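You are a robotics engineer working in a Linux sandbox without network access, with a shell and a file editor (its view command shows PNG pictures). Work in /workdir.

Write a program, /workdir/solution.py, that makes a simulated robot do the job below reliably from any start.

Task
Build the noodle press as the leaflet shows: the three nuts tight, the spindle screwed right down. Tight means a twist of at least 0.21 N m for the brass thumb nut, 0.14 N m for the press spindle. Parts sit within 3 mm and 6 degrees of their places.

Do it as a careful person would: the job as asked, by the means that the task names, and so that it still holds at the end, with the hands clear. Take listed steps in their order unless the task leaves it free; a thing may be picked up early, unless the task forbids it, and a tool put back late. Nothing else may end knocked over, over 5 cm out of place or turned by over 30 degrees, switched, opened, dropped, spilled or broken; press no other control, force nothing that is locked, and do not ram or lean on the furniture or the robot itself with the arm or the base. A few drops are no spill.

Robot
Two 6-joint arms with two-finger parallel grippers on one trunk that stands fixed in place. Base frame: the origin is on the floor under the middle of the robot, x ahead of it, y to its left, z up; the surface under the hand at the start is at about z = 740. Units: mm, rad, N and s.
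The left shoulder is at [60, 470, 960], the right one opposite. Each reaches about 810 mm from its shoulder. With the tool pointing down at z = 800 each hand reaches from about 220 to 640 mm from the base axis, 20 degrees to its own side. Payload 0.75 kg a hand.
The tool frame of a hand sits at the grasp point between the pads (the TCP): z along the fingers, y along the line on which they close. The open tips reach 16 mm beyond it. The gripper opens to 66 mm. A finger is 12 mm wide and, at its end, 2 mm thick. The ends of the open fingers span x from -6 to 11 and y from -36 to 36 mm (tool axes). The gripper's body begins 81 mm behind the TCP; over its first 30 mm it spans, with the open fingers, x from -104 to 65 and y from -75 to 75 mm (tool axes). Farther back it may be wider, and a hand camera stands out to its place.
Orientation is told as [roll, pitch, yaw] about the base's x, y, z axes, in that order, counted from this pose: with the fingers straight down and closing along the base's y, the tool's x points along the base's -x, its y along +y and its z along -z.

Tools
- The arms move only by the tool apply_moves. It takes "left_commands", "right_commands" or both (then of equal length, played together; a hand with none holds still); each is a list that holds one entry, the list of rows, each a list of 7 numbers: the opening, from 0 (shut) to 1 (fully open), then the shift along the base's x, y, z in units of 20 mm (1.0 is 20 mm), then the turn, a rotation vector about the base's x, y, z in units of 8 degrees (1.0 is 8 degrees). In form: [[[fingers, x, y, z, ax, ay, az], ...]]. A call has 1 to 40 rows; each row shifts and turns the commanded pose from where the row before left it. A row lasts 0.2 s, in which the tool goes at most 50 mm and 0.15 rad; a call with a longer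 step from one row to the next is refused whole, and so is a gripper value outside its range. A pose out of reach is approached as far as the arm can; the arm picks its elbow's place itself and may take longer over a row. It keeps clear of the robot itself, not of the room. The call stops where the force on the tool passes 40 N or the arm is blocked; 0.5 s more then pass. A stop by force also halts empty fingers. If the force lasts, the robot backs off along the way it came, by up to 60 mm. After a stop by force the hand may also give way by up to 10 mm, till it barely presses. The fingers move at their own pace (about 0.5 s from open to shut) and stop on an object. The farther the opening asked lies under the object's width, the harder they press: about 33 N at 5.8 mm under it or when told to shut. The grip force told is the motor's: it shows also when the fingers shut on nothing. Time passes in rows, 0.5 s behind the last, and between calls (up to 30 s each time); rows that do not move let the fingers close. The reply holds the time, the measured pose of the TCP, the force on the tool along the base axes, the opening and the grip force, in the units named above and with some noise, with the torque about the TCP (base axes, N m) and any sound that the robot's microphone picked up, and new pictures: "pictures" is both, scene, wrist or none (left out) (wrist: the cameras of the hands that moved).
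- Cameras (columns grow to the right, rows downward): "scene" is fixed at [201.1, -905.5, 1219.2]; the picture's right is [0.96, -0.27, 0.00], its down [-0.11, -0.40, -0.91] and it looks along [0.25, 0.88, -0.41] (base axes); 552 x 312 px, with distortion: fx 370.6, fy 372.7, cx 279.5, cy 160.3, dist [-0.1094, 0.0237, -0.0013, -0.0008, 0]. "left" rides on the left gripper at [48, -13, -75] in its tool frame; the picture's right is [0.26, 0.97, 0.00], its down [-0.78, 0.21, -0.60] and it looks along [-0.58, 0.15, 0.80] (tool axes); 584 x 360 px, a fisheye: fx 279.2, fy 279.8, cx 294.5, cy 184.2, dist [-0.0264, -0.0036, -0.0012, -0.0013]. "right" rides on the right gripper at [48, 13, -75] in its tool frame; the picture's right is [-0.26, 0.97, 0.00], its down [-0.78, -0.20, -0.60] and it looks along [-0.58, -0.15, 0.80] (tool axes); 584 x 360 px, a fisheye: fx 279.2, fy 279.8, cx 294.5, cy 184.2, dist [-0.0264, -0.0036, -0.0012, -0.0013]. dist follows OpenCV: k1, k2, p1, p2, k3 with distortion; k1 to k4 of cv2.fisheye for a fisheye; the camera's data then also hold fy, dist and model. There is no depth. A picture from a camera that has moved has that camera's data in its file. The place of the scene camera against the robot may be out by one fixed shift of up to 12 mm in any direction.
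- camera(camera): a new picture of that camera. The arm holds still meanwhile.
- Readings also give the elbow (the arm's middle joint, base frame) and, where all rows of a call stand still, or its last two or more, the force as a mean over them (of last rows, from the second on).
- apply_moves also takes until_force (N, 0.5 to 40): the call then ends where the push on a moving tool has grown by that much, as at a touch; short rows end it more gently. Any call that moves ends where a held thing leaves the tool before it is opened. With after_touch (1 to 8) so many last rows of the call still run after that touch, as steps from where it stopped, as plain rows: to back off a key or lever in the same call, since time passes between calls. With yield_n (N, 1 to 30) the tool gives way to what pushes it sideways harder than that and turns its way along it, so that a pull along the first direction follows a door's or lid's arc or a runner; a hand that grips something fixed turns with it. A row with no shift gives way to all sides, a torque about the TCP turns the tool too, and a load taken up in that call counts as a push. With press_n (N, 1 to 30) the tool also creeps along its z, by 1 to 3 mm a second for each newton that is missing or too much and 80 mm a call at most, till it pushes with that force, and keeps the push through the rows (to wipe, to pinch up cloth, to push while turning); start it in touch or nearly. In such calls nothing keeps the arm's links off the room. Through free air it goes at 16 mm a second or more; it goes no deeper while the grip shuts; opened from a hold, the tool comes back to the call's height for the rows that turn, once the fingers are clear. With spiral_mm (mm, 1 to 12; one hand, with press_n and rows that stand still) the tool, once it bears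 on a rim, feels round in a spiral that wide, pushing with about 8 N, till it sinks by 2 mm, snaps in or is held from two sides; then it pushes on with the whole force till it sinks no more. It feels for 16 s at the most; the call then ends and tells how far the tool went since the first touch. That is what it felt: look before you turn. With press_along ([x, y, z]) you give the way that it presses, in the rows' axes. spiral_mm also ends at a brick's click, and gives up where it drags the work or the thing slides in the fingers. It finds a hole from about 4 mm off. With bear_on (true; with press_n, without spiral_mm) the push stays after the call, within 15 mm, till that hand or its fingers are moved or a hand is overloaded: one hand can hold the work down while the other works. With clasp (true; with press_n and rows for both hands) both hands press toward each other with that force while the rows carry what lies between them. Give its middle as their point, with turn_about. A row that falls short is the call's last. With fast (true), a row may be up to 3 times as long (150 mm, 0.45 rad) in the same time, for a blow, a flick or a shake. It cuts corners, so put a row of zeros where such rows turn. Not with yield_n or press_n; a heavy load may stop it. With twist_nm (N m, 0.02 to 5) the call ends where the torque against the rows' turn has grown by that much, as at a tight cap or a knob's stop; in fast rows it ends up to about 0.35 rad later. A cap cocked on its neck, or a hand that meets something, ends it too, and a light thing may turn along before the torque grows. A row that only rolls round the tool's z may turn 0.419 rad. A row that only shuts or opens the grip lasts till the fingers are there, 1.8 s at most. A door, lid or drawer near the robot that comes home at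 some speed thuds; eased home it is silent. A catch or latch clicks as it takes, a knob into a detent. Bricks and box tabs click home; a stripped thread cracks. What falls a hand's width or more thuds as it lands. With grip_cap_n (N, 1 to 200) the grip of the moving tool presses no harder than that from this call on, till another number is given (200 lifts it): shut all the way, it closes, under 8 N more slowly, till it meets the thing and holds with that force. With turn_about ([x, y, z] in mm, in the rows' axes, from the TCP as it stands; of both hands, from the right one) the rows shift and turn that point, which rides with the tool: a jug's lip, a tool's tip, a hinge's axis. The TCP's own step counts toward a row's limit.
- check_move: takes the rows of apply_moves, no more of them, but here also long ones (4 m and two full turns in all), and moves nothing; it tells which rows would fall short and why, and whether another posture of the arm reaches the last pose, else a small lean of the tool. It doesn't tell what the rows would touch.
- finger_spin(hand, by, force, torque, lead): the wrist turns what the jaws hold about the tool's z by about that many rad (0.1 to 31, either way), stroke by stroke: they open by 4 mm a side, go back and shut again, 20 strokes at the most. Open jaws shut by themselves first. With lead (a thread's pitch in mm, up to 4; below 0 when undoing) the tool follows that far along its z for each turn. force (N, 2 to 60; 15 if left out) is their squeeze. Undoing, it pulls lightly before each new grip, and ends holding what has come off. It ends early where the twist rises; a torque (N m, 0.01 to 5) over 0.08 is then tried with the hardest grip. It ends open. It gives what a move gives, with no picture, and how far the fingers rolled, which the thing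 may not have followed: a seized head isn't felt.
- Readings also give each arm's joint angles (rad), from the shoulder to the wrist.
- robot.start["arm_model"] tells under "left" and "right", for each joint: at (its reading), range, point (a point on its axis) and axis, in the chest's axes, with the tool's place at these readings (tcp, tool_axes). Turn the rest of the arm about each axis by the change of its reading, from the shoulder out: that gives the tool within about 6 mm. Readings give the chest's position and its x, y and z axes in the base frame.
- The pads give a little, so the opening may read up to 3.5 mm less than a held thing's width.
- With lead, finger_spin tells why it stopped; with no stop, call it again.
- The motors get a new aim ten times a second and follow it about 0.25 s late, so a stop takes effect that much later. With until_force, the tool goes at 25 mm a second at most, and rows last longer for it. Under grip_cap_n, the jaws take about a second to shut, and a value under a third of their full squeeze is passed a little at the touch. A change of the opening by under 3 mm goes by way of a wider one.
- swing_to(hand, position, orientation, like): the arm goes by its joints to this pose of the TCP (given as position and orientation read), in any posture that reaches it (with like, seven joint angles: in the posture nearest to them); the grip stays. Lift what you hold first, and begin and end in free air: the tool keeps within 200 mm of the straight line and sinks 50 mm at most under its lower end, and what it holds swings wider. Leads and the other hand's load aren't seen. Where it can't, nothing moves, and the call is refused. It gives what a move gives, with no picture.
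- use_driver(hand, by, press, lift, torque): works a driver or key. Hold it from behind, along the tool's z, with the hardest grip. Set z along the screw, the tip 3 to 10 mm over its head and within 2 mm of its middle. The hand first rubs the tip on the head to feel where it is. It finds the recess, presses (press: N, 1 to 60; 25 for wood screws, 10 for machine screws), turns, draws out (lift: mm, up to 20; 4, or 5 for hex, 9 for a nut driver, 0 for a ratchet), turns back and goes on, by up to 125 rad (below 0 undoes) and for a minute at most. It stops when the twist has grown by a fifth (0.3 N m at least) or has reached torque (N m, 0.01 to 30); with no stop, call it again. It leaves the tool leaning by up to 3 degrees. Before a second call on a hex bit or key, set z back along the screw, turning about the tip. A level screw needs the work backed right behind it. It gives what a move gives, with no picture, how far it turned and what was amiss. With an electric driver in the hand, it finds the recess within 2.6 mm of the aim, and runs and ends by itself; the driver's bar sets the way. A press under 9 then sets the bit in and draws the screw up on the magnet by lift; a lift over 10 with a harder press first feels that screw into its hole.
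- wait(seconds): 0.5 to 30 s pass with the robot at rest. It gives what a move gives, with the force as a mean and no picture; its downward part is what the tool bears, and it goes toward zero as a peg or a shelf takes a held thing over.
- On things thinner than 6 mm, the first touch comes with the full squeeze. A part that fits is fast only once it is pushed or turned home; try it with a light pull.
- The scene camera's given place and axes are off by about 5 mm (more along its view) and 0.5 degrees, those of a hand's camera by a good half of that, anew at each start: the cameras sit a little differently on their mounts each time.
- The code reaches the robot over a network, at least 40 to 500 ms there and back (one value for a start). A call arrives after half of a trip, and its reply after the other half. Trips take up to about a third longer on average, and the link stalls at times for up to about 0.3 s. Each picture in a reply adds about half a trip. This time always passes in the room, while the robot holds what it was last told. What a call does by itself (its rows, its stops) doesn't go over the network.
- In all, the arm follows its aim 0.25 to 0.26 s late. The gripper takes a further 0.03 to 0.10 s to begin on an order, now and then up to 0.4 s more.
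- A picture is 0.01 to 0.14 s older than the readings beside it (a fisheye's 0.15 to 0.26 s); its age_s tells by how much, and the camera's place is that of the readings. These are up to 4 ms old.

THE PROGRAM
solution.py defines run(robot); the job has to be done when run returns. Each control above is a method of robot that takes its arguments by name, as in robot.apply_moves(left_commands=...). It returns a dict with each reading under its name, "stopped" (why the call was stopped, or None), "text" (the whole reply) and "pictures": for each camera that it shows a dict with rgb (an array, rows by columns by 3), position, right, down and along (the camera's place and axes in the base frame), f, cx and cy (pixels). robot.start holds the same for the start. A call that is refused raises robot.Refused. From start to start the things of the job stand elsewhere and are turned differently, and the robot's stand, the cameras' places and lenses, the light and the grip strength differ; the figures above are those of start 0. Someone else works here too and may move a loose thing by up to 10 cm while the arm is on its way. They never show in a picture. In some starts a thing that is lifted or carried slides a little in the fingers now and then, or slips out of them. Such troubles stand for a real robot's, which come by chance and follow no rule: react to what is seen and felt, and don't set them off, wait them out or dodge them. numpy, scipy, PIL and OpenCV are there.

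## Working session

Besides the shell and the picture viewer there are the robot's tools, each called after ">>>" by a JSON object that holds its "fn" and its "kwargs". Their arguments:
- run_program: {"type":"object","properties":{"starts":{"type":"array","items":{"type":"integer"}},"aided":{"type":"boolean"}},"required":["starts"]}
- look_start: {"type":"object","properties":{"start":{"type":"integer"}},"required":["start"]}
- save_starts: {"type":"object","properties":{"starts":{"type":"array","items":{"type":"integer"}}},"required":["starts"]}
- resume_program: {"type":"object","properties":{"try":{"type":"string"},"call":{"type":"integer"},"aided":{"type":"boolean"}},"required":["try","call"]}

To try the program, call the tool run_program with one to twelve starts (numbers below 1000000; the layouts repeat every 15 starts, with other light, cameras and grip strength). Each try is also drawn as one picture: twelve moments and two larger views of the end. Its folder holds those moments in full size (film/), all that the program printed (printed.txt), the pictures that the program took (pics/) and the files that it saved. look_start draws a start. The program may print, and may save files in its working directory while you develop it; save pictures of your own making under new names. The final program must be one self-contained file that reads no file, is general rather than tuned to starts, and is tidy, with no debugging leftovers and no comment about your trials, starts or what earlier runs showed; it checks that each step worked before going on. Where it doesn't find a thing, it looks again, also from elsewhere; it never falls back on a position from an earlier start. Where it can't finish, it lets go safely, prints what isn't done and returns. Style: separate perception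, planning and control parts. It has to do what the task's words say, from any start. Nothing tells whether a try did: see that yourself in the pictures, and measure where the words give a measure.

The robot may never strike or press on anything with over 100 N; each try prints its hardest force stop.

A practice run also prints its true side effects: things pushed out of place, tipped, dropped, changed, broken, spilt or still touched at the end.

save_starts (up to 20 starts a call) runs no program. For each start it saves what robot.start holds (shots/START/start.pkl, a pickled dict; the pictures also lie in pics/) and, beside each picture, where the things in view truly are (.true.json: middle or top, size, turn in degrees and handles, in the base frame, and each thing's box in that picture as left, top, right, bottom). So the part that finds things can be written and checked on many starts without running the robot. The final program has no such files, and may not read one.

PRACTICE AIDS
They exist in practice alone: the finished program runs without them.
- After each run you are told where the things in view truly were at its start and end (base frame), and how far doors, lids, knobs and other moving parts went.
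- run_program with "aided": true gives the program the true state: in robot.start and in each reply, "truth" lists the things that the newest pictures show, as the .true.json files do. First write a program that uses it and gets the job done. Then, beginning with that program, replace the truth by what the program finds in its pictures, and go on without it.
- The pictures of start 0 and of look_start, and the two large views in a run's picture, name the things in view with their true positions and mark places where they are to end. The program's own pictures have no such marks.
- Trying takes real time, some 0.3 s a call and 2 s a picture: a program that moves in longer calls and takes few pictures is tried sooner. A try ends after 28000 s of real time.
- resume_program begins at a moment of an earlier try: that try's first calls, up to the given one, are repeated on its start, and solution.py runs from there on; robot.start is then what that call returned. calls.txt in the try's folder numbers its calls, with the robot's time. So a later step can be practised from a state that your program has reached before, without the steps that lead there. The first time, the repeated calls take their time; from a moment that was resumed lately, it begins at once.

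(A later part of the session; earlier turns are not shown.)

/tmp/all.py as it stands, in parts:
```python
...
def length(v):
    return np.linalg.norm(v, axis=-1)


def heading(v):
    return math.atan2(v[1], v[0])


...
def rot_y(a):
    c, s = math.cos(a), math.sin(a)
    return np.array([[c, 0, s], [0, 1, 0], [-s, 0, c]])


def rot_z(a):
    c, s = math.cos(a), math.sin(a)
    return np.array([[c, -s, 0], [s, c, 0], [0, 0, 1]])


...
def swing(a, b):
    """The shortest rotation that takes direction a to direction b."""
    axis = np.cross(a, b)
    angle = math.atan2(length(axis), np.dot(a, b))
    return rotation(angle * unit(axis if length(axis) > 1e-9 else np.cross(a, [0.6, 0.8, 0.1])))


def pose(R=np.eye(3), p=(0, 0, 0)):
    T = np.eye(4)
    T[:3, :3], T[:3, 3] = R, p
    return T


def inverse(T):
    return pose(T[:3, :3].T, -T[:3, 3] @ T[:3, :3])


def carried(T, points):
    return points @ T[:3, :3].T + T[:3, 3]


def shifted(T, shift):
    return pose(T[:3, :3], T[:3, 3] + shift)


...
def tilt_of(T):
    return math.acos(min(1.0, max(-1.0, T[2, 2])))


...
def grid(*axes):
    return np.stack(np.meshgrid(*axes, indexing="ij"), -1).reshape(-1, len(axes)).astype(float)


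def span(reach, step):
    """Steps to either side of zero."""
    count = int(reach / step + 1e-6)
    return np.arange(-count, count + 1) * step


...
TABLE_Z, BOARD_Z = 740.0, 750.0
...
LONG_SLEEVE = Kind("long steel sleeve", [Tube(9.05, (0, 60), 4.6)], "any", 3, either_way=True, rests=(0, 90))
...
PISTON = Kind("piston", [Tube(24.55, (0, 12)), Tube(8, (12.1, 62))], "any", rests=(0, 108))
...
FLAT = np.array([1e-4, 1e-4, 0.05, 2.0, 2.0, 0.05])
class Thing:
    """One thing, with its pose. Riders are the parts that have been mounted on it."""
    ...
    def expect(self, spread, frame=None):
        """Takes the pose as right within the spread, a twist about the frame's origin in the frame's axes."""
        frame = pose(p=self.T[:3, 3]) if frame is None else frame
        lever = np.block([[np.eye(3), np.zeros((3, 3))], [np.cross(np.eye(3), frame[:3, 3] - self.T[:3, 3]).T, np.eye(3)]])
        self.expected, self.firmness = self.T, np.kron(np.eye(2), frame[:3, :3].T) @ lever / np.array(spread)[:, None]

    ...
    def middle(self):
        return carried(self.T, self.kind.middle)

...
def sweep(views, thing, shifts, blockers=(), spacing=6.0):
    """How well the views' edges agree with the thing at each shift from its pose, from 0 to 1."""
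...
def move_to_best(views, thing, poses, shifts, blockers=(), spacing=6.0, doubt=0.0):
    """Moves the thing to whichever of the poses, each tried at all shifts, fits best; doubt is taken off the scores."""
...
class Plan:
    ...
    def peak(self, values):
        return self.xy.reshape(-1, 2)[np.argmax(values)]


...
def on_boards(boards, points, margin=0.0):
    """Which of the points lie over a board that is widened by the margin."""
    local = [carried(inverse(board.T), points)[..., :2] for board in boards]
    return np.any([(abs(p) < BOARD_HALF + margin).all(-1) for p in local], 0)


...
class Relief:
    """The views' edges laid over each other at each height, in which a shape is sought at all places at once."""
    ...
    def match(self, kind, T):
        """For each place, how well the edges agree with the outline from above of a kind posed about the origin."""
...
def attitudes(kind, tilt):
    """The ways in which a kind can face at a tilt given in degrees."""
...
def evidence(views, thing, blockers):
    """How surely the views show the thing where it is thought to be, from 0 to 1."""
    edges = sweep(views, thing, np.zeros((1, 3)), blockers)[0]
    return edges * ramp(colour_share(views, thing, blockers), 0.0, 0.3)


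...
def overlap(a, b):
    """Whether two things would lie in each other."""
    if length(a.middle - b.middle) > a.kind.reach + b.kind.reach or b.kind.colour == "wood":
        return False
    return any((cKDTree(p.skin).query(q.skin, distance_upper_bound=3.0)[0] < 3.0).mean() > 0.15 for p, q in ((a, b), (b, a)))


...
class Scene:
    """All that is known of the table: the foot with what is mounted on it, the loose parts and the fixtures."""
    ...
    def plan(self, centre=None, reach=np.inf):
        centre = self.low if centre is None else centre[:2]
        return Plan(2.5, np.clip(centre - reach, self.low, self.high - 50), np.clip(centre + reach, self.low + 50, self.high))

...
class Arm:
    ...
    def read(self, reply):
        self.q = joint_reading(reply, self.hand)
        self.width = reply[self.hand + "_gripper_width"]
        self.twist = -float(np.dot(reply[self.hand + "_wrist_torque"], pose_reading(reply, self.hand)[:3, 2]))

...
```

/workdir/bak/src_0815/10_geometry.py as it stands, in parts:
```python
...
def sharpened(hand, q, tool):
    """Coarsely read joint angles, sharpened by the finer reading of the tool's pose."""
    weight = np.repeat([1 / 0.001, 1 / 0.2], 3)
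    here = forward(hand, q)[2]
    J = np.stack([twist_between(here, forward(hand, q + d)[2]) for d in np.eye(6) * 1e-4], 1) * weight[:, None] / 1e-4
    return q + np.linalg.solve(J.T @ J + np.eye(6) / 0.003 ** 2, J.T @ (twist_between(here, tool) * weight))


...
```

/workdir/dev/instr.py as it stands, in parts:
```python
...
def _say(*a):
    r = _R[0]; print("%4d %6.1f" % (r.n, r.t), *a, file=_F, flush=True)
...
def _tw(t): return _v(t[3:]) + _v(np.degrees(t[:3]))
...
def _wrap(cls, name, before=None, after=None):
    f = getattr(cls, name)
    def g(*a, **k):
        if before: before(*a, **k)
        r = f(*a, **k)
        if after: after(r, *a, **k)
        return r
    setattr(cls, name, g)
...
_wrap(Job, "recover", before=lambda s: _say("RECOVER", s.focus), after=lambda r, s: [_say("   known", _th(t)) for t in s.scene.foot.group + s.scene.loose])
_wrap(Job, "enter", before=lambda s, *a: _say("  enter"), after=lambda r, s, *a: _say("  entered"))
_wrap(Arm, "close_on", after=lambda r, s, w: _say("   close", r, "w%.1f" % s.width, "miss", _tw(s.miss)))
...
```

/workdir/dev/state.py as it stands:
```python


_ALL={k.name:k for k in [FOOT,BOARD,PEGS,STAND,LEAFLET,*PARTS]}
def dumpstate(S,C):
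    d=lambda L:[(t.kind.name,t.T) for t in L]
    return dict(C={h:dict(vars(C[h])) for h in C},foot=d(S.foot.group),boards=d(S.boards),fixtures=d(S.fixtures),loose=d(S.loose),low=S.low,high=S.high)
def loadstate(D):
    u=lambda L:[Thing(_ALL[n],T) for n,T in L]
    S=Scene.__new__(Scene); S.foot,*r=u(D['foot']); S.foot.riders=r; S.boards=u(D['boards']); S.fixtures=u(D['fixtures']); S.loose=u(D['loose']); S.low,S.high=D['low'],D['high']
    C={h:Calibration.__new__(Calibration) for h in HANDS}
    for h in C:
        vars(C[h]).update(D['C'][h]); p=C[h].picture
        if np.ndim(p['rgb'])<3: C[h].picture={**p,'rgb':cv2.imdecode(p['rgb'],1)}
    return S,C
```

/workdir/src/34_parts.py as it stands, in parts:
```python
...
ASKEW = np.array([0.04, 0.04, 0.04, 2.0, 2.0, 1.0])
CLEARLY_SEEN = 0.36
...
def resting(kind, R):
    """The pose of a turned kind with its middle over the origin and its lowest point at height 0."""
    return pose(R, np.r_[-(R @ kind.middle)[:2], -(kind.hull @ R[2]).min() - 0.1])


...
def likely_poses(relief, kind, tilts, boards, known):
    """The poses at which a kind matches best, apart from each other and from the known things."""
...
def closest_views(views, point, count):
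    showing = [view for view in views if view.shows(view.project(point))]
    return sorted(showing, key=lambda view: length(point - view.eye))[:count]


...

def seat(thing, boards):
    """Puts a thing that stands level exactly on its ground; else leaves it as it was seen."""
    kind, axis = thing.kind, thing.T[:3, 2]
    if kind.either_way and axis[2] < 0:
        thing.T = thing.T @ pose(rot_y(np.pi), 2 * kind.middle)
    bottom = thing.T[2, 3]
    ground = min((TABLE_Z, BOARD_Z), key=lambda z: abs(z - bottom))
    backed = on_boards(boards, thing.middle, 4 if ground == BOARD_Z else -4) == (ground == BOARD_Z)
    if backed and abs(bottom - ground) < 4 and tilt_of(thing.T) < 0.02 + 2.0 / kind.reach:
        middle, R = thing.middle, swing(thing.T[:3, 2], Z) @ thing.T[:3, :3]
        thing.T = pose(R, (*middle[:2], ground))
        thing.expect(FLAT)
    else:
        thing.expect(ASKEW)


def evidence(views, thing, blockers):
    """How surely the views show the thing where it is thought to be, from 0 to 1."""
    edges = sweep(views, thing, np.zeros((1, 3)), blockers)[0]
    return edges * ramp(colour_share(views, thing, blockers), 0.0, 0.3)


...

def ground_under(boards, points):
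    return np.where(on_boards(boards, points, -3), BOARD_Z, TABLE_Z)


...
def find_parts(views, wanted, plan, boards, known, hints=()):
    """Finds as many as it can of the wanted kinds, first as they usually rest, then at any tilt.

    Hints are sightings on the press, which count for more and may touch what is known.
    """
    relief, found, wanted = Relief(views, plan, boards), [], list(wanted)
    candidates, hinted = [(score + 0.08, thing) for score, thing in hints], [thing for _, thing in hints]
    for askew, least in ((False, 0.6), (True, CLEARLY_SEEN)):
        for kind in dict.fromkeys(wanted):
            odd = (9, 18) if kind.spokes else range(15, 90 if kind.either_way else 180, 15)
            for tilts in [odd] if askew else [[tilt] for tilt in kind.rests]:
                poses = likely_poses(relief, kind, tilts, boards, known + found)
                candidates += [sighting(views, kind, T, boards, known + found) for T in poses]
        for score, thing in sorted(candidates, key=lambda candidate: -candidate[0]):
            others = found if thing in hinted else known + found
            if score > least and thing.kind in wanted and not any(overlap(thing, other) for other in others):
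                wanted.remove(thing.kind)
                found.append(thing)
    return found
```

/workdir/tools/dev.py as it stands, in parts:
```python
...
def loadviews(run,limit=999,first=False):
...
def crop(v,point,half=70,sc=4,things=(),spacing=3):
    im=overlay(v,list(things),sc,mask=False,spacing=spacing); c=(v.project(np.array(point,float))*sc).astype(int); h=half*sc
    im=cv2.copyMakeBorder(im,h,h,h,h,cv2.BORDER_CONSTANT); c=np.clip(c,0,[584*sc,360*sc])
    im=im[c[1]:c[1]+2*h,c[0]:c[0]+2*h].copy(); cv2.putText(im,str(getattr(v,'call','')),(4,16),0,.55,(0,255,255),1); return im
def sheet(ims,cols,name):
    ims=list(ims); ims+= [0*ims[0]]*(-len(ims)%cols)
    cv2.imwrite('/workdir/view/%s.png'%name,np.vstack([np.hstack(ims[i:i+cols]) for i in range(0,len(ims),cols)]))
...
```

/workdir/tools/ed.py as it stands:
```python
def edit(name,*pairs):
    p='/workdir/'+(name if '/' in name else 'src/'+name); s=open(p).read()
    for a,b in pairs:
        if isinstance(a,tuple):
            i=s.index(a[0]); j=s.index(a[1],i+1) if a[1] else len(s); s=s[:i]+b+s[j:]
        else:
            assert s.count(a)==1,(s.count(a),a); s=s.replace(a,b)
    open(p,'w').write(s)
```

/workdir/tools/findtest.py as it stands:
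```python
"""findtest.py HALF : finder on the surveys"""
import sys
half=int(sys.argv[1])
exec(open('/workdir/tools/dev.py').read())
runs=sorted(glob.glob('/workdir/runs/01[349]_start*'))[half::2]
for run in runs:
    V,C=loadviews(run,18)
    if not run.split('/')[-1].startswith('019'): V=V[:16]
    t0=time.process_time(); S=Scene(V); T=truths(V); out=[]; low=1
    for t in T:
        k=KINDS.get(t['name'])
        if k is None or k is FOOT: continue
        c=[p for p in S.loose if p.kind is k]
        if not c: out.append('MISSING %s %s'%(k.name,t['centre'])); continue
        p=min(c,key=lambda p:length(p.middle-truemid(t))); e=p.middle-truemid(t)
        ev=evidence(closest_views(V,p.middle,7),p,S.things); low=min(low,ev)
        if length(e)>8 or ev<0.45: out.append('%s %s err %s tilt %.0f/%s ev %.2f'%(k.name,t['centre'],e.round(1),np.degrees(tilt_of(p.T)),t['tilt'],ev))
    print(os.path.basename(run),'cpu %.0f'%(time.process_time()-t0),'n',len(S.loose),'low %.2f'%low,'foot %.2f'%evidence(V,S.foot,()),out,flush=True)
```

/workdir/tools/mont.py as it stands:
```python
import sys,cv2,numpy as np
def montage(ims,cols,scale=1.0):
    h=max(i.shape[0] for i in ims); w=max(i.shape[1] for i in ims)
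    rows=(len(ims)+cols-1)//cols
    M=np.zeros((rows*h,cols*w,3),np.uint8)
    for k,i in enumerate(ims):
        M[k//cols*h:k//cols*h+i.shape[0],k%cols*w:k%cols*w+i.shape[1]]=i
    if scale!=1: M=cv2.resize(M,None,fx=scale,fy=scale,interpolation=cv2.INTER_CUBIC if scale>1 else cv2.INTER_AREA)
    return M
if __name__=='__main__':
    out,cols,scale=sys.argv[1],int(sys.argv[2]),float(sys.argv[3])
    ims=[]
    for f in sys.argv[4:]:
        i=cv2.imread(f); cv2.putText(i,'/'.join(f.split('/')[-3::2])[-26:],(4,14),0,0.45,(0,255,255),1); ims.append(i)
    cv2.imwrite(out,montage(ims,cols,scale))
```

```bash
cd /workdir && export OPENBLAS_NUM_THREADS=1 && cp bak/src_1300/34_parts.py src/34_parts.py && cat > /tmp/t.py <<'EOF'
import sys
exec(open('/workdir/tools/dev.py').read())
run,kind,where=[('013_start30',PISTON,(314,439,776)),('019_start60',LONG_SLEEVE,(667,215,749))][int(sys.argv[1])]
V,C=loadviews('/workdir/runs/'+run,18 if run[2]=='9' else 16)
orig=sighting; ims=[]
def sighting(views,k,T,boards,known):
    r=orig(views,k,T,boards,known)
    if k is kind:
        near=closest_views(views,r[1].middle,7)
        print(run,'from',carried(T,k.middle).round(0),round(np.degrees(tilt_of(T))),'to',r[1].middle.round(1),round(np.degrees(tilt_of(r[1].T))),'%.2f'%r[0])
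    return r
S=Scene(V); print(len(S.loose),S.fixtures[0].T[:3,3])
near=closest_views(V,np.array(where,float),6)
sheet([crop(v,where,60,2,S.things) for v in (near*3)[:6]],6,'f'+sys.argv[1])
EOF
(python /tmp/t.py 0 > /tmp/ra.txt 2>&1 & sleep 2; python /tmp/t.py 1 > /tmp/rb.txt 2>&1; wait); cat /tmp/ra.txt /tmp/rb.txt; python -c "
import cv2,numpy as np
cv2.imwrite('view/f.png',np.vstack([cv2.imread('view/f%d.png'%i) for i in (0,1)]))"
```

```text
013_start30 from [522. 413. 781.] 0 to [522.9 412.3 778.5] 5 0.23
013_start30 from [532. 403. 781.] 0 to [532.1 403.8 777.5] 5 0.13
013_start30 from [382. 170. 781.] 0 to [382.3 170.2 779.2] 5 0.18
013_start30 from [318. 445. 771.] 0 to [315.8 444.  770.7] 6 0.20
013_start30 from [ 392. -300.  781.] 0 to [ 391.5 -299.4  775.8] 1 0.13
013_start30 from [ 562. -280.  767.] 108 to [ 562.3 -281.9  764.9] 106 0.18
013_start30 from [552. 443. 757.] 108 to [552.1 441.6 754.6] 109 0.11
013_start30 from [542. 458. 757.] 108 to [542.7 458.9 757.8] 103 0.16
013_start30 from [ 292. -295.  757.] 108 to [ 292.2 -294.9  753.5] 108 0.00
013_start30 from [ 552. -385.  757.] 108 to [ 554.5 -383.8  751.1] 112 0.00
013_start30 from [ 388. -417.  772.] 165 to [ 388.2 -416.5  772.6] 164 0.28
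013_start30 from [ 378. -427.  772.] 165 to [ 377.4 -426.1  769.1] 167 0.23
013_start30 from [ 375. -407.  771.] 150 to [ 376.  -406.9  772.8] 150 0.20
013_start30 from [ 402. -427.  767.] 135 to [ 403.2 -427.7  765.6] 134 0.21
013_start30 from [ 365. -420.  771.] 150 to [ 367.9 -423.5  768. ] 153 0.18
14 [673.83  -8.61 740.06]
019_start60 from [438. 138. 780.] 0 to [436.6 138.  780. ] 0 0.60
019_start60 from [480. 168. 780.] 0 to [480.4 168.9 780. ] 0 0.64
019_start60 from [540. 181. 780.] 0 to [538. 180. 780.] 0 0.39
019_start60 from [318. 218. 770.] 0 to [318.9 218.7 765.3] 1 0.00
019_start60 from [308. 376. 780.] 0 to [309.1 373.6 780. ] 0 0.37
019_start60 from [ 470. -154.  780.] 0 to [ 469.6 -156.5  780. ] 0 0.22
019_start60 from [ 250. -399.  770.] 0 to [ 249.9 -400.2  770. ] 0 0.11
019_start60 from [312. 441. 770.] 0 to [313.6 442.4 770. ] 0 0.16
019_start60 from [580. 356. 780.] 0 to [580.1 356.2 780. ] 0 0.09
019_start60 from [ 560. -282.  759.] 90 to [ 561.3 -281.3  757.6] 85 0.40
019_start60 from [ 490. -329.  759.] 90 to [ 488.9 -328.1  756.6] 88 0.43
019_start60 from [ 568. -362.  759.] 90 to [ 567.  -361.7  756.5] 87 0.36
019_start60 from [ 505. -327.  759.] 90 to [ 505.7 -327.4  755.7] 88 0.33
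019_start60 from [ 295. -297.  749.] 90 to [ 292.8 -296.6  750.2] 89 0.08
019_start60 from [ 555. -297.  759.] 90 to [ 555.4 -295.3  756.1] 87 0.21
019_start60 from [ 302. -349.  749.] 90 to [ 302.4 -349.5  749.6] 90 0.08
019_start60 from [ 295. -219.  749.] 90 to [ 297.4 -220.7  750.7] 89 0.09
019_start60 from [568. 368. 759.] 90 to [567.7 367.3 757.7] 82 0.23
019_start60 from [312. 231. 770.] 30 to [313.4 229.7 768.8] 27 0.00
019_start60 from [522. 173. 770.] 30 to [525.3 174.1 768.9] 27 0.00
019_start60 from [325. 376. 770.] 30 to [325.1 377.  767.9] 33 0.00
019_start60 from [302. 361. 770.] 30 to [302.9 361.5 766.8] 28 0.00
019_start60 from [308. 208. 770.] 30 to [307.9 208.2 768.6] 31 0.01
019_start60 from [295. 378. 770.] 30 to [294.6 378.8 768.1] 33 0.35
019_start60 from [ 300. -349.  756.] 75 to [ 300.7 -349.5  750.6] 86 0.05
019_start60 from [ 298. -219.  756.] 75 to [ 297.9 -220.1  752.5] 84 0.06
019_start60 from [322. 203. 770.] 30 to [323.2 204.8 767.9] 29 0.00
14 [672.76  -8.35 740.1 ]
```

View /workdir/view/f.png

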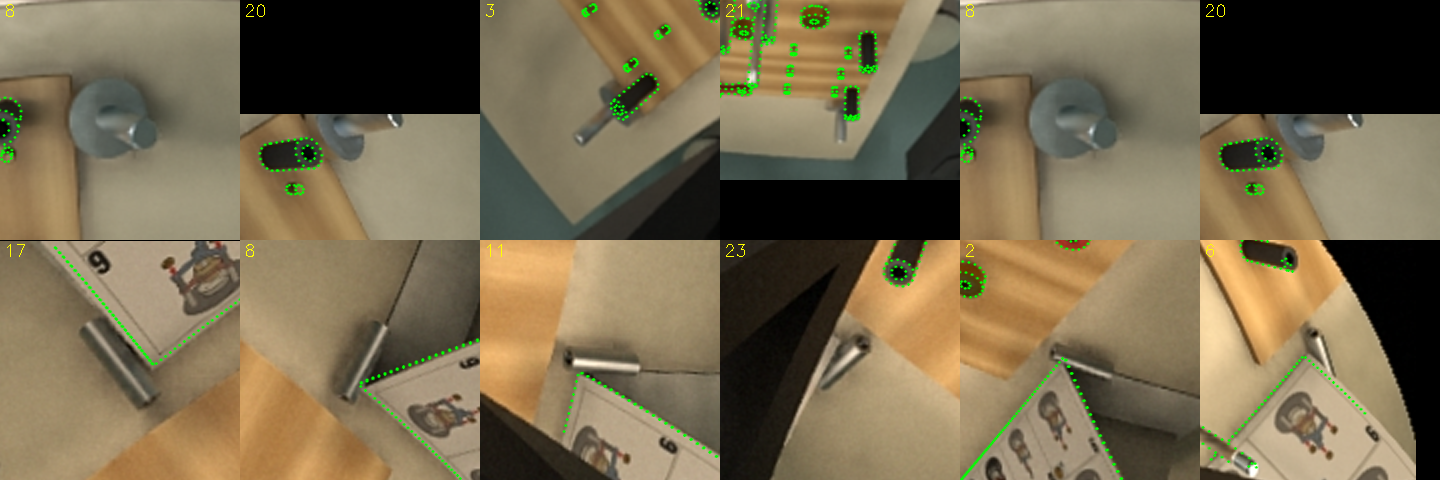

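```bash
cd /workdir && export OPENBLAS_NUM_THREADS=1 && python - <<'EOF'
exec(open('/workdir/tools/ed.py').read())
edit('34_parts.py',
('''first as they usually rest, then at any tilt.''','''first as they usually rest, then askew, then in what room is left.'''),
(('    for askew, least in','        for score, thing in sorted'),'''    for usual, askew, least in ((True, False, 0.6), (False, True, 0.46), (True, True, CLEARLY_SEEN)):
        for kind in dict.fromkeys(wanted):
            odd = (9, 18) if kind.spokes else range(15, 90 if kind.either_way else 180, 15)
            for tilts in [[tilt] for tilt in kind.rests] * usual + [odd] * askew:
                poses = likely_poses(relief, kind, tilts, boards, known + found)
                candidates += [sighting(views, kind, T, boards, known + found) for T in poses]
'''))
EOF
sed -i 's/length(e)>8 or/length(e)>14 or/' tools/findtest.py
(python tools/findtest.py 0 > /tmp/ra.txt 2>&1 & sleep 2; python tools/findtest.py 1 > /tmp/rb.txt 2>&1; wait); cat /tmp/ra.txt /tmp/rb.txt
```

```text
Still running in the background as job /tmp/bash_jobs.1000/67d1f9e2c8b7 (pid 7655).
```

```bash
cat /tmp/ra.txt /tmp/rb.txt | cut -c1-260
```

```text
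013_start30 cpu 48 n 14 low 0.40 foot 0.73 ['long steel sleeve [665.0, 203.0, 749.0] err [ 2.4 11.9 -0.6] tilt 89/90 ev 0.40', 'brass cup [369.0, -415.0, 773.0] err [10.   6.9  2.5] tilt 24/21 ev 0.44', 'MISSING piston [317.0, 431.0, 776.0]']
013_start32 cpu 32 n 15 low 0.55 foot 0.73 []
013_start34 cpu 38 n 15 low 0.45 foot 0.69 []
013_start36 cpu 37 n 15 low 0.54 foot 0.69 []
013_start38 cpu 39 n 15 low 0.43 foot 0.71 ['piston [288.0, 383.0, 776.0] err [-0.1  0.4 -0.1] tilt 14/14 ev 0.43']
013_start40 cpu 45 n 15 low 0.42 foot 0.70 ['piston [327.0, 440.0, 771.0] err [ 4.3  3.9 -0. ] tilt 0/0 ev 0.42']
014_start42 cpu 35 n 15 low 0.58 foot 0.67 []
014_start44 cpu 35 n 15 low 0.59 foot 0.74 []
019_start61 cpu 41 n 15 low 0.55 foot 0.70 []
019_start63 cpu 51 n 15 low 0.46 foot 0.66 []
019_start65 cpu 39 n 15 low 0.53 foot 0.71 []
019_start68 cpu 47 n 15 low 0.46 foot 0.68 []
019_start70 cpu 44 n 15 low 0.53 foot 0.73 []
019_start74 cpu 38 n 15 low 0.57 foot 0.71 []
013_start31 cpu 30 n 15 low 0.58 foot 0.72 []
013_start33 cpu 32 n 15 low 0.46 foot 0.72 []
013_start35 cpu 33 n 15 low 0.56 foot 0.72 []
013_start37 cpu 37 n 15 low 0.46 foot 0.73 []
013_start39 cpu 33 n 15 low 0.59 foot 0.75 []
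013_start41 cpu 38 n 15 low 0.58 foot 0.74 []
014_start43 cpu 58 n 15 low 0.52 foot 0.75 []
019_start60 cpu 52 n 14 low 0.49 foot 0.68 ['long steel sleeve [665.0, 203.0, 749.0] err [-184.6  -34.1   31. ] tilt 0/90 ev 0.64']
019_start62 cpu 45 n 15 low 0.60 foot 0.71 []
019_start64 cpu 49 n 15 low 0.48 foot 0.68 []
019_start67 cpu 48 n 15 low 0.51 foot 0.67 []
019_start69 cpu 39 n 15 low 0.59 foot 0.73 []
019_start73 cpu 41 n 15 low 0.60 foot 0.72 []
```

```bash
cd /workdir && export OPENBLAS_NUM_THREADS=1 && cat > /tmp/t.py <<'EOF'
import sys
exec(open('/workdir/tools/dev.py').read())
run,kind,where=[('013_start30',PISTON,(314,439,776)),('019_start60',LONG_SLEEVE,(667,215,749))][int(sys.argv[1])]
V,C=loadviews('/workdir/runs/'+run,18 if run[2]=='9' else 16)
S=Scene(V); plan=S.plan(); relief=Relief(V,plan,S.boards)
near=length(plan.xy-np.array(where[:2]))<20
for tilt in ([90] if kind is LONG_SLEEVE else [0,15,30]):
    res=[]
    for T in attitudes(kind,tilt):
        T=shifted(T,Z*TABLE_Z); m=relief.match(kind,T); res.append(((m*near).max(),plan.peak(m*near),T,m.max()))
    res.sort(key=lambda r:-r[0])
    for r in res[:3]:
        sc,th=sighting(V,kind,shifted(r[2],(*r[1],0)),S.boards,S.things); nv=closest_views(V,th.middle,7)
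        print(tilt,'%.2f'%r[0],r[1],'max anywhere %.2f'%r[3],'sighting %.2f'%sc,th.middle,np.degrees(tilt_of(th.T)).round(),[round(float(sweep([v],th,np.zeros((1,3)),S.things)[0]),2) for v in nv])
for T in likely_poses(relief,kind,[90] if kind is LONG_SLEEVE else range(15,180,15),S.boards,S.things):
    p=carried(T,kind.middle); print(p,np.degrees(tilt_of(T)).round(), relief.match(kind,shifted(T,-p*[1,1,0]))[length(plan.xy-p[:2])<4].max())
EOF
(python /tmp/t.py 0 > /tmp/ra.txt 2>&1 & sleep 2; python /tmp/t.py 1 > /tmp/rb.txt 2>&1; wait); cat /tmp/ra.txt /tmp/rb.txt
```

```text
0 0.22 [317.5  445.11] max anywhere 0.28 sighting 0.22 [315.99 444.09 770.34] 6.0 [0.18, 0.19, 0.09, 0.22, 0.06]
15 0.30 [315.   440.11] max anywhere 0.30 sighting 0.32 [315.38 440.07 774.4 ] 16.0 [0.35, 0.24, 0.34, 0.16, 0.07]
15 0.26 [317.5  437.61] max anywhere 0.26 sighting 0.40 [315.24 439.53 775.47] 15.0 [0.32, 0.3, 0.35, 0.24, -0.0]
15 0.22 [312.5  437.61] max anywhere 0.31 sighting 0.38 [314.71 439.67 774.73] 15.0 [0.32, 0.31, 0.32, 0.17, 0.13]
30 0.24 [317.5  442.61] max anywhere 0.25 sighting 0.27 [315.65 441.64 778.22] 23.0 [0.28, 0.2, 0.19, 0.01]
30 0.22 [322.5  442.61] max anywhere 0.25 sighting 0.17 [319.61 441.48 778.89] 24.0 [0.18, 0.14, 0.2, 0.05, -0.05]
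30 0.21 [317.5  447.61] max anywhere 0.24 sighting 0.15 [316.45 449.44 773.27] 36.0 [0.15, 0.16, 0.16, 0.23, 0.04]
[315.   440.11 776.18] 15.0 0.30294287
[ 387.5  -442.39  767.34] 135.0 0.28747723
[ 682.5  -162.39  771.86] 165.0 0.3001605
[300.   435.11 771.86] 165.0 0.25430143
[ 280.   -514.89  764.39] 90.0 0.24228984
90 0.30 [667.5  218.08] max anywhere 0.30 sighting 0.30 [666.53 217.12 746.17] 85.0 [0.15, 0.19, 0.3, 0.22, 0.22, 0.24, 0.22]
90 0.28 [667.5  215.58] max anywhere 0.38 sighting 0.45 [666.81 215.44 749.05] 90.0 [0.27, 0.18, 0.33, 0.36, 0.26, 0.32, 0.3]
90 0.24 [665.   218.08] max anywhere 0.24 sighting 0.18 [666.25 218.26 748.32] 89.0 [0.09, 0.15, 0.16, 0.01, 0.22, 0.02, 0.1]
[ 295.   -296.92  748.78] 90.0 0.37910527
[ 302.5  -349.42  748.78] 90.0 0.343274
[ 295.   -219.42  748.78] 90.0 0.3184992
[667.5  218.08 748.78] 90.0 0.30456883
[320.   348.08 748.78] 90.0 0.27532527
[ 495.   -309.42  758.78] 90.0 0.27466166
[587.5  313.08 748.78] 90.0 0.2704588
[527.5  468.08 748.78] 90.0 0.26872236
[ 295.   -196.92  748.78] 90.0 0.2624276
```

```bash
cd /workdir && export OPENBLAS_NUM_THREADS=1 && python - <<'EOF'
exec(open('/workdir/tools/ed.py').read())
edit('34_parts.py',
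('''def ground_under(''','''def sharpened(views, kind, T, known):
    """The pose close to a rough one at which the views agree best with a kind."""
    thing = Thing(kind, T)
    hinge = pose(p=thing.middle)
    poses = [hinge @ pose(rot_z(yaw)) @ inverse(hinge) @ T for yaw in span(0.24, 0.08)]
    move_to_best(closest_views(views, thing.middle, 7), thing, poses, grid(span(3.6, 1.2), span(3.6, 1.2), span(1.2, 1.2)), known)
    return thing.T


def ground_under('''),
('''                poses = likely_poses(relief, kind, tilts, boards, known + found)
''','''                poses = list(likely_poses(relief, kind, tilts, boards, known + found))
                poses += [sharpened(views, kind, T, known + found) for T in poses if usual and askew]
'''))
EOF
sed -i "s#^runs=.*#runs=sorted(glob.glob('/workdir/runs/01[349]_start*'))[half::2] if len(sys.argv)<3 else ['/workdir/runs/'+r for r in sys.argv[2:]]#" tools/findtest.py
(python tools/findtest.py 0 013_start30 013_start34 013_start40 > /tmp/ra.txt 2>&1 & sleep 2; python tools/findtest.py 1 019_start60 013_start38 019_start63 > /tmp/rb.txt 2>&1; wait); cat /tmp/ra.txt /tmp/rb.txt
```

```text
013_start30 cpu 72 n 14 low 0.40 foot 0.73 ['long steel sleeve [665.0, 203.0, 749.0] err [ 2.4 11.9 -0.6] tilt 89/90 ev 0.40', 'MISSING piston [317.0, 431.0, 776.0]']
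013_start34 cpu 54 n 15 low 0.46 foot 0.69 []
013_start40 cpu 36 n 15 low 0.44 foot 0.70 ['piston [327.0, 440.0, 771.0] err [ 4.2  3.9 -0. ] tilt 0/0 ev 0.44']
019_start60 cpu 53 n 14 low 0.49 foot 0.68 ['long steel sleeve [665.0, 203.0, 749.0] err [-184.6  -34.1   31. ] tilt 0/90 ev 0.64']
013_start38 cpu 46 n 15 low 0.43 foot 0.71 ['piston [288.0, 383.0, 776.0] err [-0.1  0.4 -0.1] tilt 14/14 ev 0.43']
019_start63 cpu 52 n 15 low 0.46 foot 0.66 []
```

```bash
cd /workdir && export OPENBLAS_NUM_THREADS=1 && cat > /tmp/t.py <<'EOF'
import sys
exec(open('/workdir/tools/dev.py').read())
run,kind,where=[('013_start30',PISTON,(314,439,776)),('019_start60',LONG_SLEEVE,(667,215,749))][int(sys.argv[1])]
V,C=loadviews('/workdir/runs/'+run,18 if run[2]=='9' else 16)
orig=sighting
def sighting(views,k,T,boards,known):
    r=orig(views,k,T,boards,known)
    if k is kind and length(carried(T,k.middle)-where)<45:
        near=closest_views(views,r[1].middle,7)
        print(run,'from',carried(T,k.middle).round(1),round(np.degrees(tilt_of(T))),round(np.degrees(heading(T[:3,2]))),'%.2f'%evidence(near,Thing(k,T),known),'to',r[1].middle.round(1),round(np.degrees(tilt_of(r[1].T))),round(np.degrees(heading(r[1].T[:3,2]))),'%.2f'%r[0],[overlap(r[1],o) for o in known].count(True))
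    return r
S=Scene(V)
EOF
(python /tmp/t.py 0 > /tmp/ra.txt 2>&1 & sleep 2; python /tmp/t.py 1 > /tmp/rb.txt 2>&1; wait); cat /tmp/ra.txt /tmp/rb.txt
```

```text
013_start30 from [317.5 445.1 771. ] 0 0 0.18 to [315.8 444.  770.7] 6 85 0.20 0
013_start30 from [317.5 445.1 771. ] 0 0 0.20 to [316.  444.1 770.3] 6 86 0.22 0
013_start30 from [315.1 446.3 772.2] 0 0 0.28 to [315.8 445.2 771.3] 5 104 0.26 0
019_start60 from [667.5 218.1 748.8] 90 16 0.26 to [666.5 217.1 746.2] 85 -170 0.30 0
019_start60 from [667.5 216.9 747.6] 90 3 0.44 to [667.6 216.4 745.1] 90 -178 0.36 0
```

```bash
cd /workdir && export OPENBLAS_NUM_THREADS=1 && python - <<'EOF'
exec(open('/workdir/tools/ed.py').read())
edit('34_parts.py',
(('def seat(thing, boards):','def evidence('),'''def seat(thing, boards):
    """Puts a thing that rests in one of its usual ways exactly on its ground; else leaves it as it was seen."""
    kind = thing.kind
    if kind.either_way and thing.T[2, 2] < 0:
        thing.T = thing.T @ pose(rot_y(np.pi), 2 * kind.middle)
    axis, tilt = thing.T[:3, 2], tilt_of(thing.T)
    rest = min(np.radians(kind.rests), key=lambda usual: abs(usual - tilt))
    T = resting(kind, swing(axis, rot_z(heading(axis)) @ rot_y(rest)[:, 2]) @ thing.T[:3, :3])
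    bottom = (thing.middle - carried(T, kind.middle))[2]
    ground = min((TABLE_Z, BOARD_Z), key=lambda z: abs(z - bottom))
    backed = on_boards(boards, thing.middle, 4 if ground == BOARD_Z else -4) == (ground == BOARD_Z)
    if backed and abs(bottom - ground) < 4.5 and abs(tilt - rest) < 0.02 + 2.0 / kind.reach:
        thing.T = shifted(T, (*thing.middle[:2], ground))
    thing.expect(FLAT if tilt_of(thing.T) < 1e-4 else ASKEW)


'''))
EOF
(python tools/findtest.py 0 013_start34 013_start40 014_start43 > /tmp/ra.txt 2>&1 & sleep 2; python tools/findtest.py 1 019_start60 019_start64 019_start63 > /tmp/rb.txt 2>&1; wait); cat /tmp/ra.txt /tmp/rb.txt
python - <<'EOF'
exec(open('/workdir/tools/ed.py').read())
edit('dev/instr.py',('''_wrap(Job, "enter",''','''_wrap(Job, "push_in", before=lambda s, arm, *a: _say("  push, miss", _tw(arm.miss)))
_wrap(Job, "enter",'''))
EOF
```

```text
013_start34 cpu 50 n 15 low 0.43 foot 0.69 ['long steel sleeve [473.0, 452.0, 749.0] err [ 1.5  2.9 -0.2] tilt 89/90 ev 0.43']
013_start40 cpu 38 n 15 low 0.44 foot 0.70 ['piston [327.0, 440.0, 771.0] err [ 4.2  3.9 -0. ] tilt 0/0 ev 0.44']
014_start43 cpu 43 n 15 low 0.52 foot 0.75 []
019_start60 cpu 51 n 15 low 0.44 foot 0.68 ['long steel sleeve [665.0, 203.0, 749.0] err [ 2.1 12.7 -0.3] tilt 90/90 ev 0.44']
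019_start64 cpu 45 n 15 low 0.48 foot 0.68 []
019_start63 cpu 47 n 15 low 0.46 foot 0.66 []
```

```bash
cd /workdir && export OPENBLAS_NUM_THREADS=1 && cat tools/plansim.py | head -60
```

```text
exec(open('/workdir/tools/dev.py').read())
ab=lambda k:k.name.split()[-1][:3] if 'sleeve' not in k.name else k.name[0].upper()
lean=lambda T:round(np.degrees(np.arccos(min(1,-T[2,2]))))
def cc(P,c):
    cl=P.scene.cloud([c.part]); tk=c.take.T@c.grip.tool; tp=c.put.T@c.grip.tool
    return c.grip.cost+P.judge_take(c.part,c.grip,c.take.T,cl)[0]+P.judge_put(c.hand,c.part,c.grip,c.step,c.put.T,0,cl)[0]+P.effort(c.hand,tk,tk)+P.effort(c.hand,tp,tp)
def show(P,c,t0,cost=None):
    tk=c.take.T@c.grip.tool; tp=c.put.T@c.grip.tool
    cal=P.calibrations[c.hand]
    route(P.scene,cal,cal.joints(shifted(tk,Z*40)),cal.joints(shifted(tp,Z*(LOOKING_GAP+(c.step.entry if c.step is SET_DOWN else ROD_TOP)-c.step.rest))),c.grip.width,c.part,inverse(c.grip.tool))
    return ' %s:%s%d>%d%s%s'%(ab(c.part.kind),c.hand[0],lean(tk),lean(tp),'d%d'%c.put.drop if c.put.drop else '','@%d,%d'%tuple(c.put.T[:2,3])+'~'*int(c.put.T[2,2]<.5) if c.step is SET_DOWN else '')+'(%.0f)'%cc(P,c)+('[%ds]'%(time.time()-t0) if time.time()-t0>12 else '')
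for n in map(int,sys.argv[1:]):
    S,C=loadstate(pickle.load(open('/tmp/s_%d.pk'%(30+n),'rb'))); P=Planner(S,C); o='%d:'%n; T0=time.time()
    try:
        for _ in range(12):
            t0=time.time(); d=next_drag(P,np.inf if 'DRAG' in o else 720)
            if not d: break
            c=clearing_carry(P,d)
            if c: o+=show(P,c,t0); c.part.T=c.put.T; continue
            pin=(S.foot.T@RODS[d.rod])[:2,3]; tr,tu=trailed(S.foot.T[:2,3],pin,d.shift[None,:2])
            S.foot.move_to(pose(rot_z(tu[0])@S.foot.T[:3,:3],(*tr[0,-1],740))); o+=' DRAG%s%d(%d,%d)->(%d,%d)'%(d.hand[0],lean(d.tool),*d.shift[:2],*tr[0,-1])
        for step in STEPS:
            for _ in range(10):
                if not P.open_seats(step): break
                t0=time.time(); c=P.next_carry(step); o+=show(P,c,t0); c.part.T=c.put.T
                if c.step is step: S.loose.remove(c.part); S.foot.riders.append(c.part)
    except Setback as e: o+=' !!! '+str(e)
    print(o,'(%d s)'%(time.time()-T0),flush=True)
```

```bash
cd /workdir && export OPENBLAS_NUM_THREADS=1 && ls /tmp/s_*.pk | wc -l; (timeout 560 python tools/plansim.py 0 2 4 6 8 10 12 14 > /tmp/ra.txt 2>&1 & sleep 2; timeout 560 python tools/plansim.py 1 3 5 7 9 11 13 > /tmp/rb.txt 2>&1; wait); cat /tmp/ra.txt /tmp/rb.txt
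```

```text
15
0: DRAGl12(-136,-32)->(377,26) dis:r27>27(3) L:l0>0d20(1) L:l0>0d20(1) L:l31>60@469,318(4) L:l24>24d10(1) hol:l12>12(1) cup:r10>12d5(2) pis:l2>12d5(0) S:l0>0(0) S:l0>0(0) S:l24>24(1) bri:r24>24(2) nut:l0>0(0) nut:l0>0(0) nut:l12>12(1) spi:r24>24(0) (21 s)
2: DRAGr0(-48,24)->(390,-46) dis:r27>27(3) L:l12>12d15(1) L:l24>24d10(1) L:l0>0@268,56(0) L:r12>12d15(1) hol:l12>12d25(2) cup:r0>0d5(2) pis:l24>24d5(1) S:l12>12(0) S:l24>24(0) S:l0>0@278,56(0) S:r12>12(0) bri:r12>12(1) nut:l0>0(0) nut:l24>24(1) nut:l0>0@263,96(0) nut:r12>12(0) spi:r12>12(0) (29 s)
4: pis:l0>0@338,163(0) DRAGr12(-120,16)->(376,-21) dis:r12>27(3) L:l12>12d15(1) L:l12>12d15(1) L:l52>36@273,93(2) L:r12>12d15(1) hol:l12>12(1) cup:r12>12d5(2) pis:l12>12d5(0) S:l0>0(0) S:l12>12(0) S:l0>0@273,93(0) S:r12>12(0) bri:r12>12(1) nut:l0>0(0) nut:l12>12(0) nut:l23>36@278,103(1) nut:r12>12(0) spi:r12>12(0) (29 s)
6: S:r0>0@381,-205(0) DRAGr0(-88,64)->(360,-25) dis:r27>27(3) L:l0>0d20(1) L:l12>12d15(1) L:l0>0@231,44(0) L:r0>0d20(1) hol:l12>12(1) cup:r12>12d5(2) pis:l12>12d5(0) S:r0>0(0) S:l12>12(0) S:l24>24(2) bri:r12>12(1) nut:l0>0(0) nut:l12>12(0) nut:l24>24(1) spi:r12>12(0) (34 s)
8: DRAGr0(-48,40)->(388,-35) dis:r27>27(3) L:l12>12d15(1) L:l24>24d10(1) L:l0>0@242,58(0) L:r12>12d15(1) hol:l24>24d25(3) cup:r12>12d5(2) pis:l10>24d5(1) S:l0>0(0) S:l43>48@242,58(2) S:r0>0(0) S:l38>0@288,89~(1) S:l33>60@242,58(4) S:r12>12(0) bri:r12>12(1) nut:l0>0(0) nut:l12>12(0) nut:l24>24@257,98(1) nut:r12>12(0) spi:r12>12(0) (41 s)
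10: S:l0>0@292,107(0) DRAGr12(-112,0)->(384,-29) dis:r27>27(5) L:l12>12d15(1) L:l12>12d15(1) L:l0>0@252,47(0) L:r12>12d15(1) hol:l12>12(1) cup:r0>0d5(2) pis:l24>24d10(1) S:l0>0(0) S:l12>12(0) S:r12>12(0) bri:r12>12(1) nut:l0>0(0) nut:l12>12(0) nut:l12>12@257,67(0) nut:r0>0(0) spi:r20>20(2) (27 s)
12: L:r0>0@400,-253(0) L:r0>0@430,-403(0) S:r30>60@240,-203(2) DRAGr0(-200,72)->(357,-85) dis:r27>27(3) L:r0>0d20(1) L:r0>0d20(1) L:l24>24d10(1) hol:l24>24d15(5) cup:r12>12d5(2) pis:r24>24d5(1) S:r0>0(0) S:l12>12(0) S:l0>0@240,26(0) S:r0>0(0) bri:r12>12(1) nut:l12>12(0) nut:l12>12(0) nut:l24>24@245,36(1) nut:r0>0(0) spi:r0>0(0) (32 s)
14: L:r0>0@536,-358(0) S:r0>0@606,-328(0) DRAGr0(-136,24)->(358,-83) dis:r27>27(3) L:r0>0d20(1) L:l24>24d10(1) L:r36>36d5(1) hol:l24>24d25(3) cup:r0>0d5(1) pis:r12>12d5(0) S:r0>0(0) S:l12>12(0) S:l0>0@306,61(0) S:r12>12(0) bri:r12>12(1) nut:l12>12(0) nut:l12>12(0) nut:l24>24@311,71(1) nut:r12>12(0) spi:r0>0(0) (29 s)
1: S:l0>0@546,287(0) S:l0>0@276,87(0) DRAGr12(-120,8)->(376,-23) dis:r25>25(4) L:l0>0d20(1) L:l12>12d15(1) L:l48>48@306,-142(2) L:r12>12d15(1) hol:l7>12(1) cup:r0>0d5(1) pis:l12>12d5(0) S:l0>0(0) S:r12>12(0) S:l12>12(0) bri:r12>12(1) nut:l0>0(0) nut:l12>12(0) nut:l24>24(2) spi:r12>12(0) (37 s)
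3: DRAGl12(-136,-8)->(372,22) dis:r27>27(2) L:l0>0d20(1) L:l12>12d15(1) L:l24>24d10(1) hol:l0>0(1) cup:r12>12d5(2) pis:l12>12d5(0) S:l0>0(0) S:l0>0(0) S:l36>36(1) bri:r12>12(1) nut:l0>0(0) nut:l0>0(0) nut:l12>12(1) spi:r24>24(0) (12 s)
5: S:r0>0@573,-314(0) L:r0>0@303,-24(0) DRAGr0(-120,56)->(355,-179) dis:r43>43(4) L:r0>0d20(1) L:l24>24@343,-44(0)[12s] L:r0>0d20(1) L:l30>60@303,-14(2) L:r0>0d20(1) S:l0>0@303,-14(0) !!! no way to take the red cup holder to its place (35 s)
7: S:l0>0@508,402~(1) DRAGr36(-96,-24)->(399,-68) dis:r27>27(3) L:l12>12d15(1) L:r12>12d20(1) L:l0>0@321,55(0) L:r12>12d15(1) hol:l24>24d15(3) cup:r12>12d5(2) pis:l10>24d5(1) S:l12>12(0) S:l36>36(1) S:l30>60@321,55(2) S:r12>12(0) bri:r12>12(1) nut:l12>12(0) nut:l24>24(2) nut:l36>36(3) spi:r20>20(2) (37 s)
9: pis:r0>0@481,-382(0) DRAGr0(-144,80)->(357,-86) dis:r27>27(3) L:l12>12d15(1) L:l12>12d15(1) L:l0>0@306,67(0) L:r12>12d15(1) hol:l24>24d25(3) cup:r12>12d5(2) pis:r0>0d5(0) S:l12>12(0) S:l12>12(0) S:l29>60@306,67(2) S:r12>12(0) bri:r12>12(1) nut:l12>12(0) nut:l12>12(0) nut:r24>24(2) spi:r0>0(0) (28 s)
11: DRAGr0(-144,72)->(360,-86) dis:r25>25(4) L:l12>12d15(1) L:l12>12d15(1) L:l0>0@309,49(0) L:r12>12d15(1) hol:l24>24d15(3) cup:r0>0d5(2) pis:r12>12d5(1) S:l12>12(0) S:l12>12(0) S:l0>0@309,59(0) S:r12>12(0) bri:r12>12(1) nut:l12>12(0) nut:l12>12(1) nut:r24>24(2) spi:r0>0(0) (32 s)
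13: pis:r0>0@467,-347(0) S:r0>0@562,-357(0) L:r0>0@372,-377(0) DRAGr12(-152,-40)->(367,-91) dis:r11>25(4) L:r0>0d20(1) L:l24>24d10(1) L:l0>0@282,12(0) L:r0>0d20(1) hol:l36>36d25(8) cup:r0>0d5(2) pis:r0>0d5(0) S:r0>0(0) S:l24>24(0) S:l0>0@282,12(0) S:r0>0(0) bri:r4>12(1) nut:l12>12(0) nut:l24>24(1) nut:r36>36(2) spi:r0>0(0) (30 s)
```

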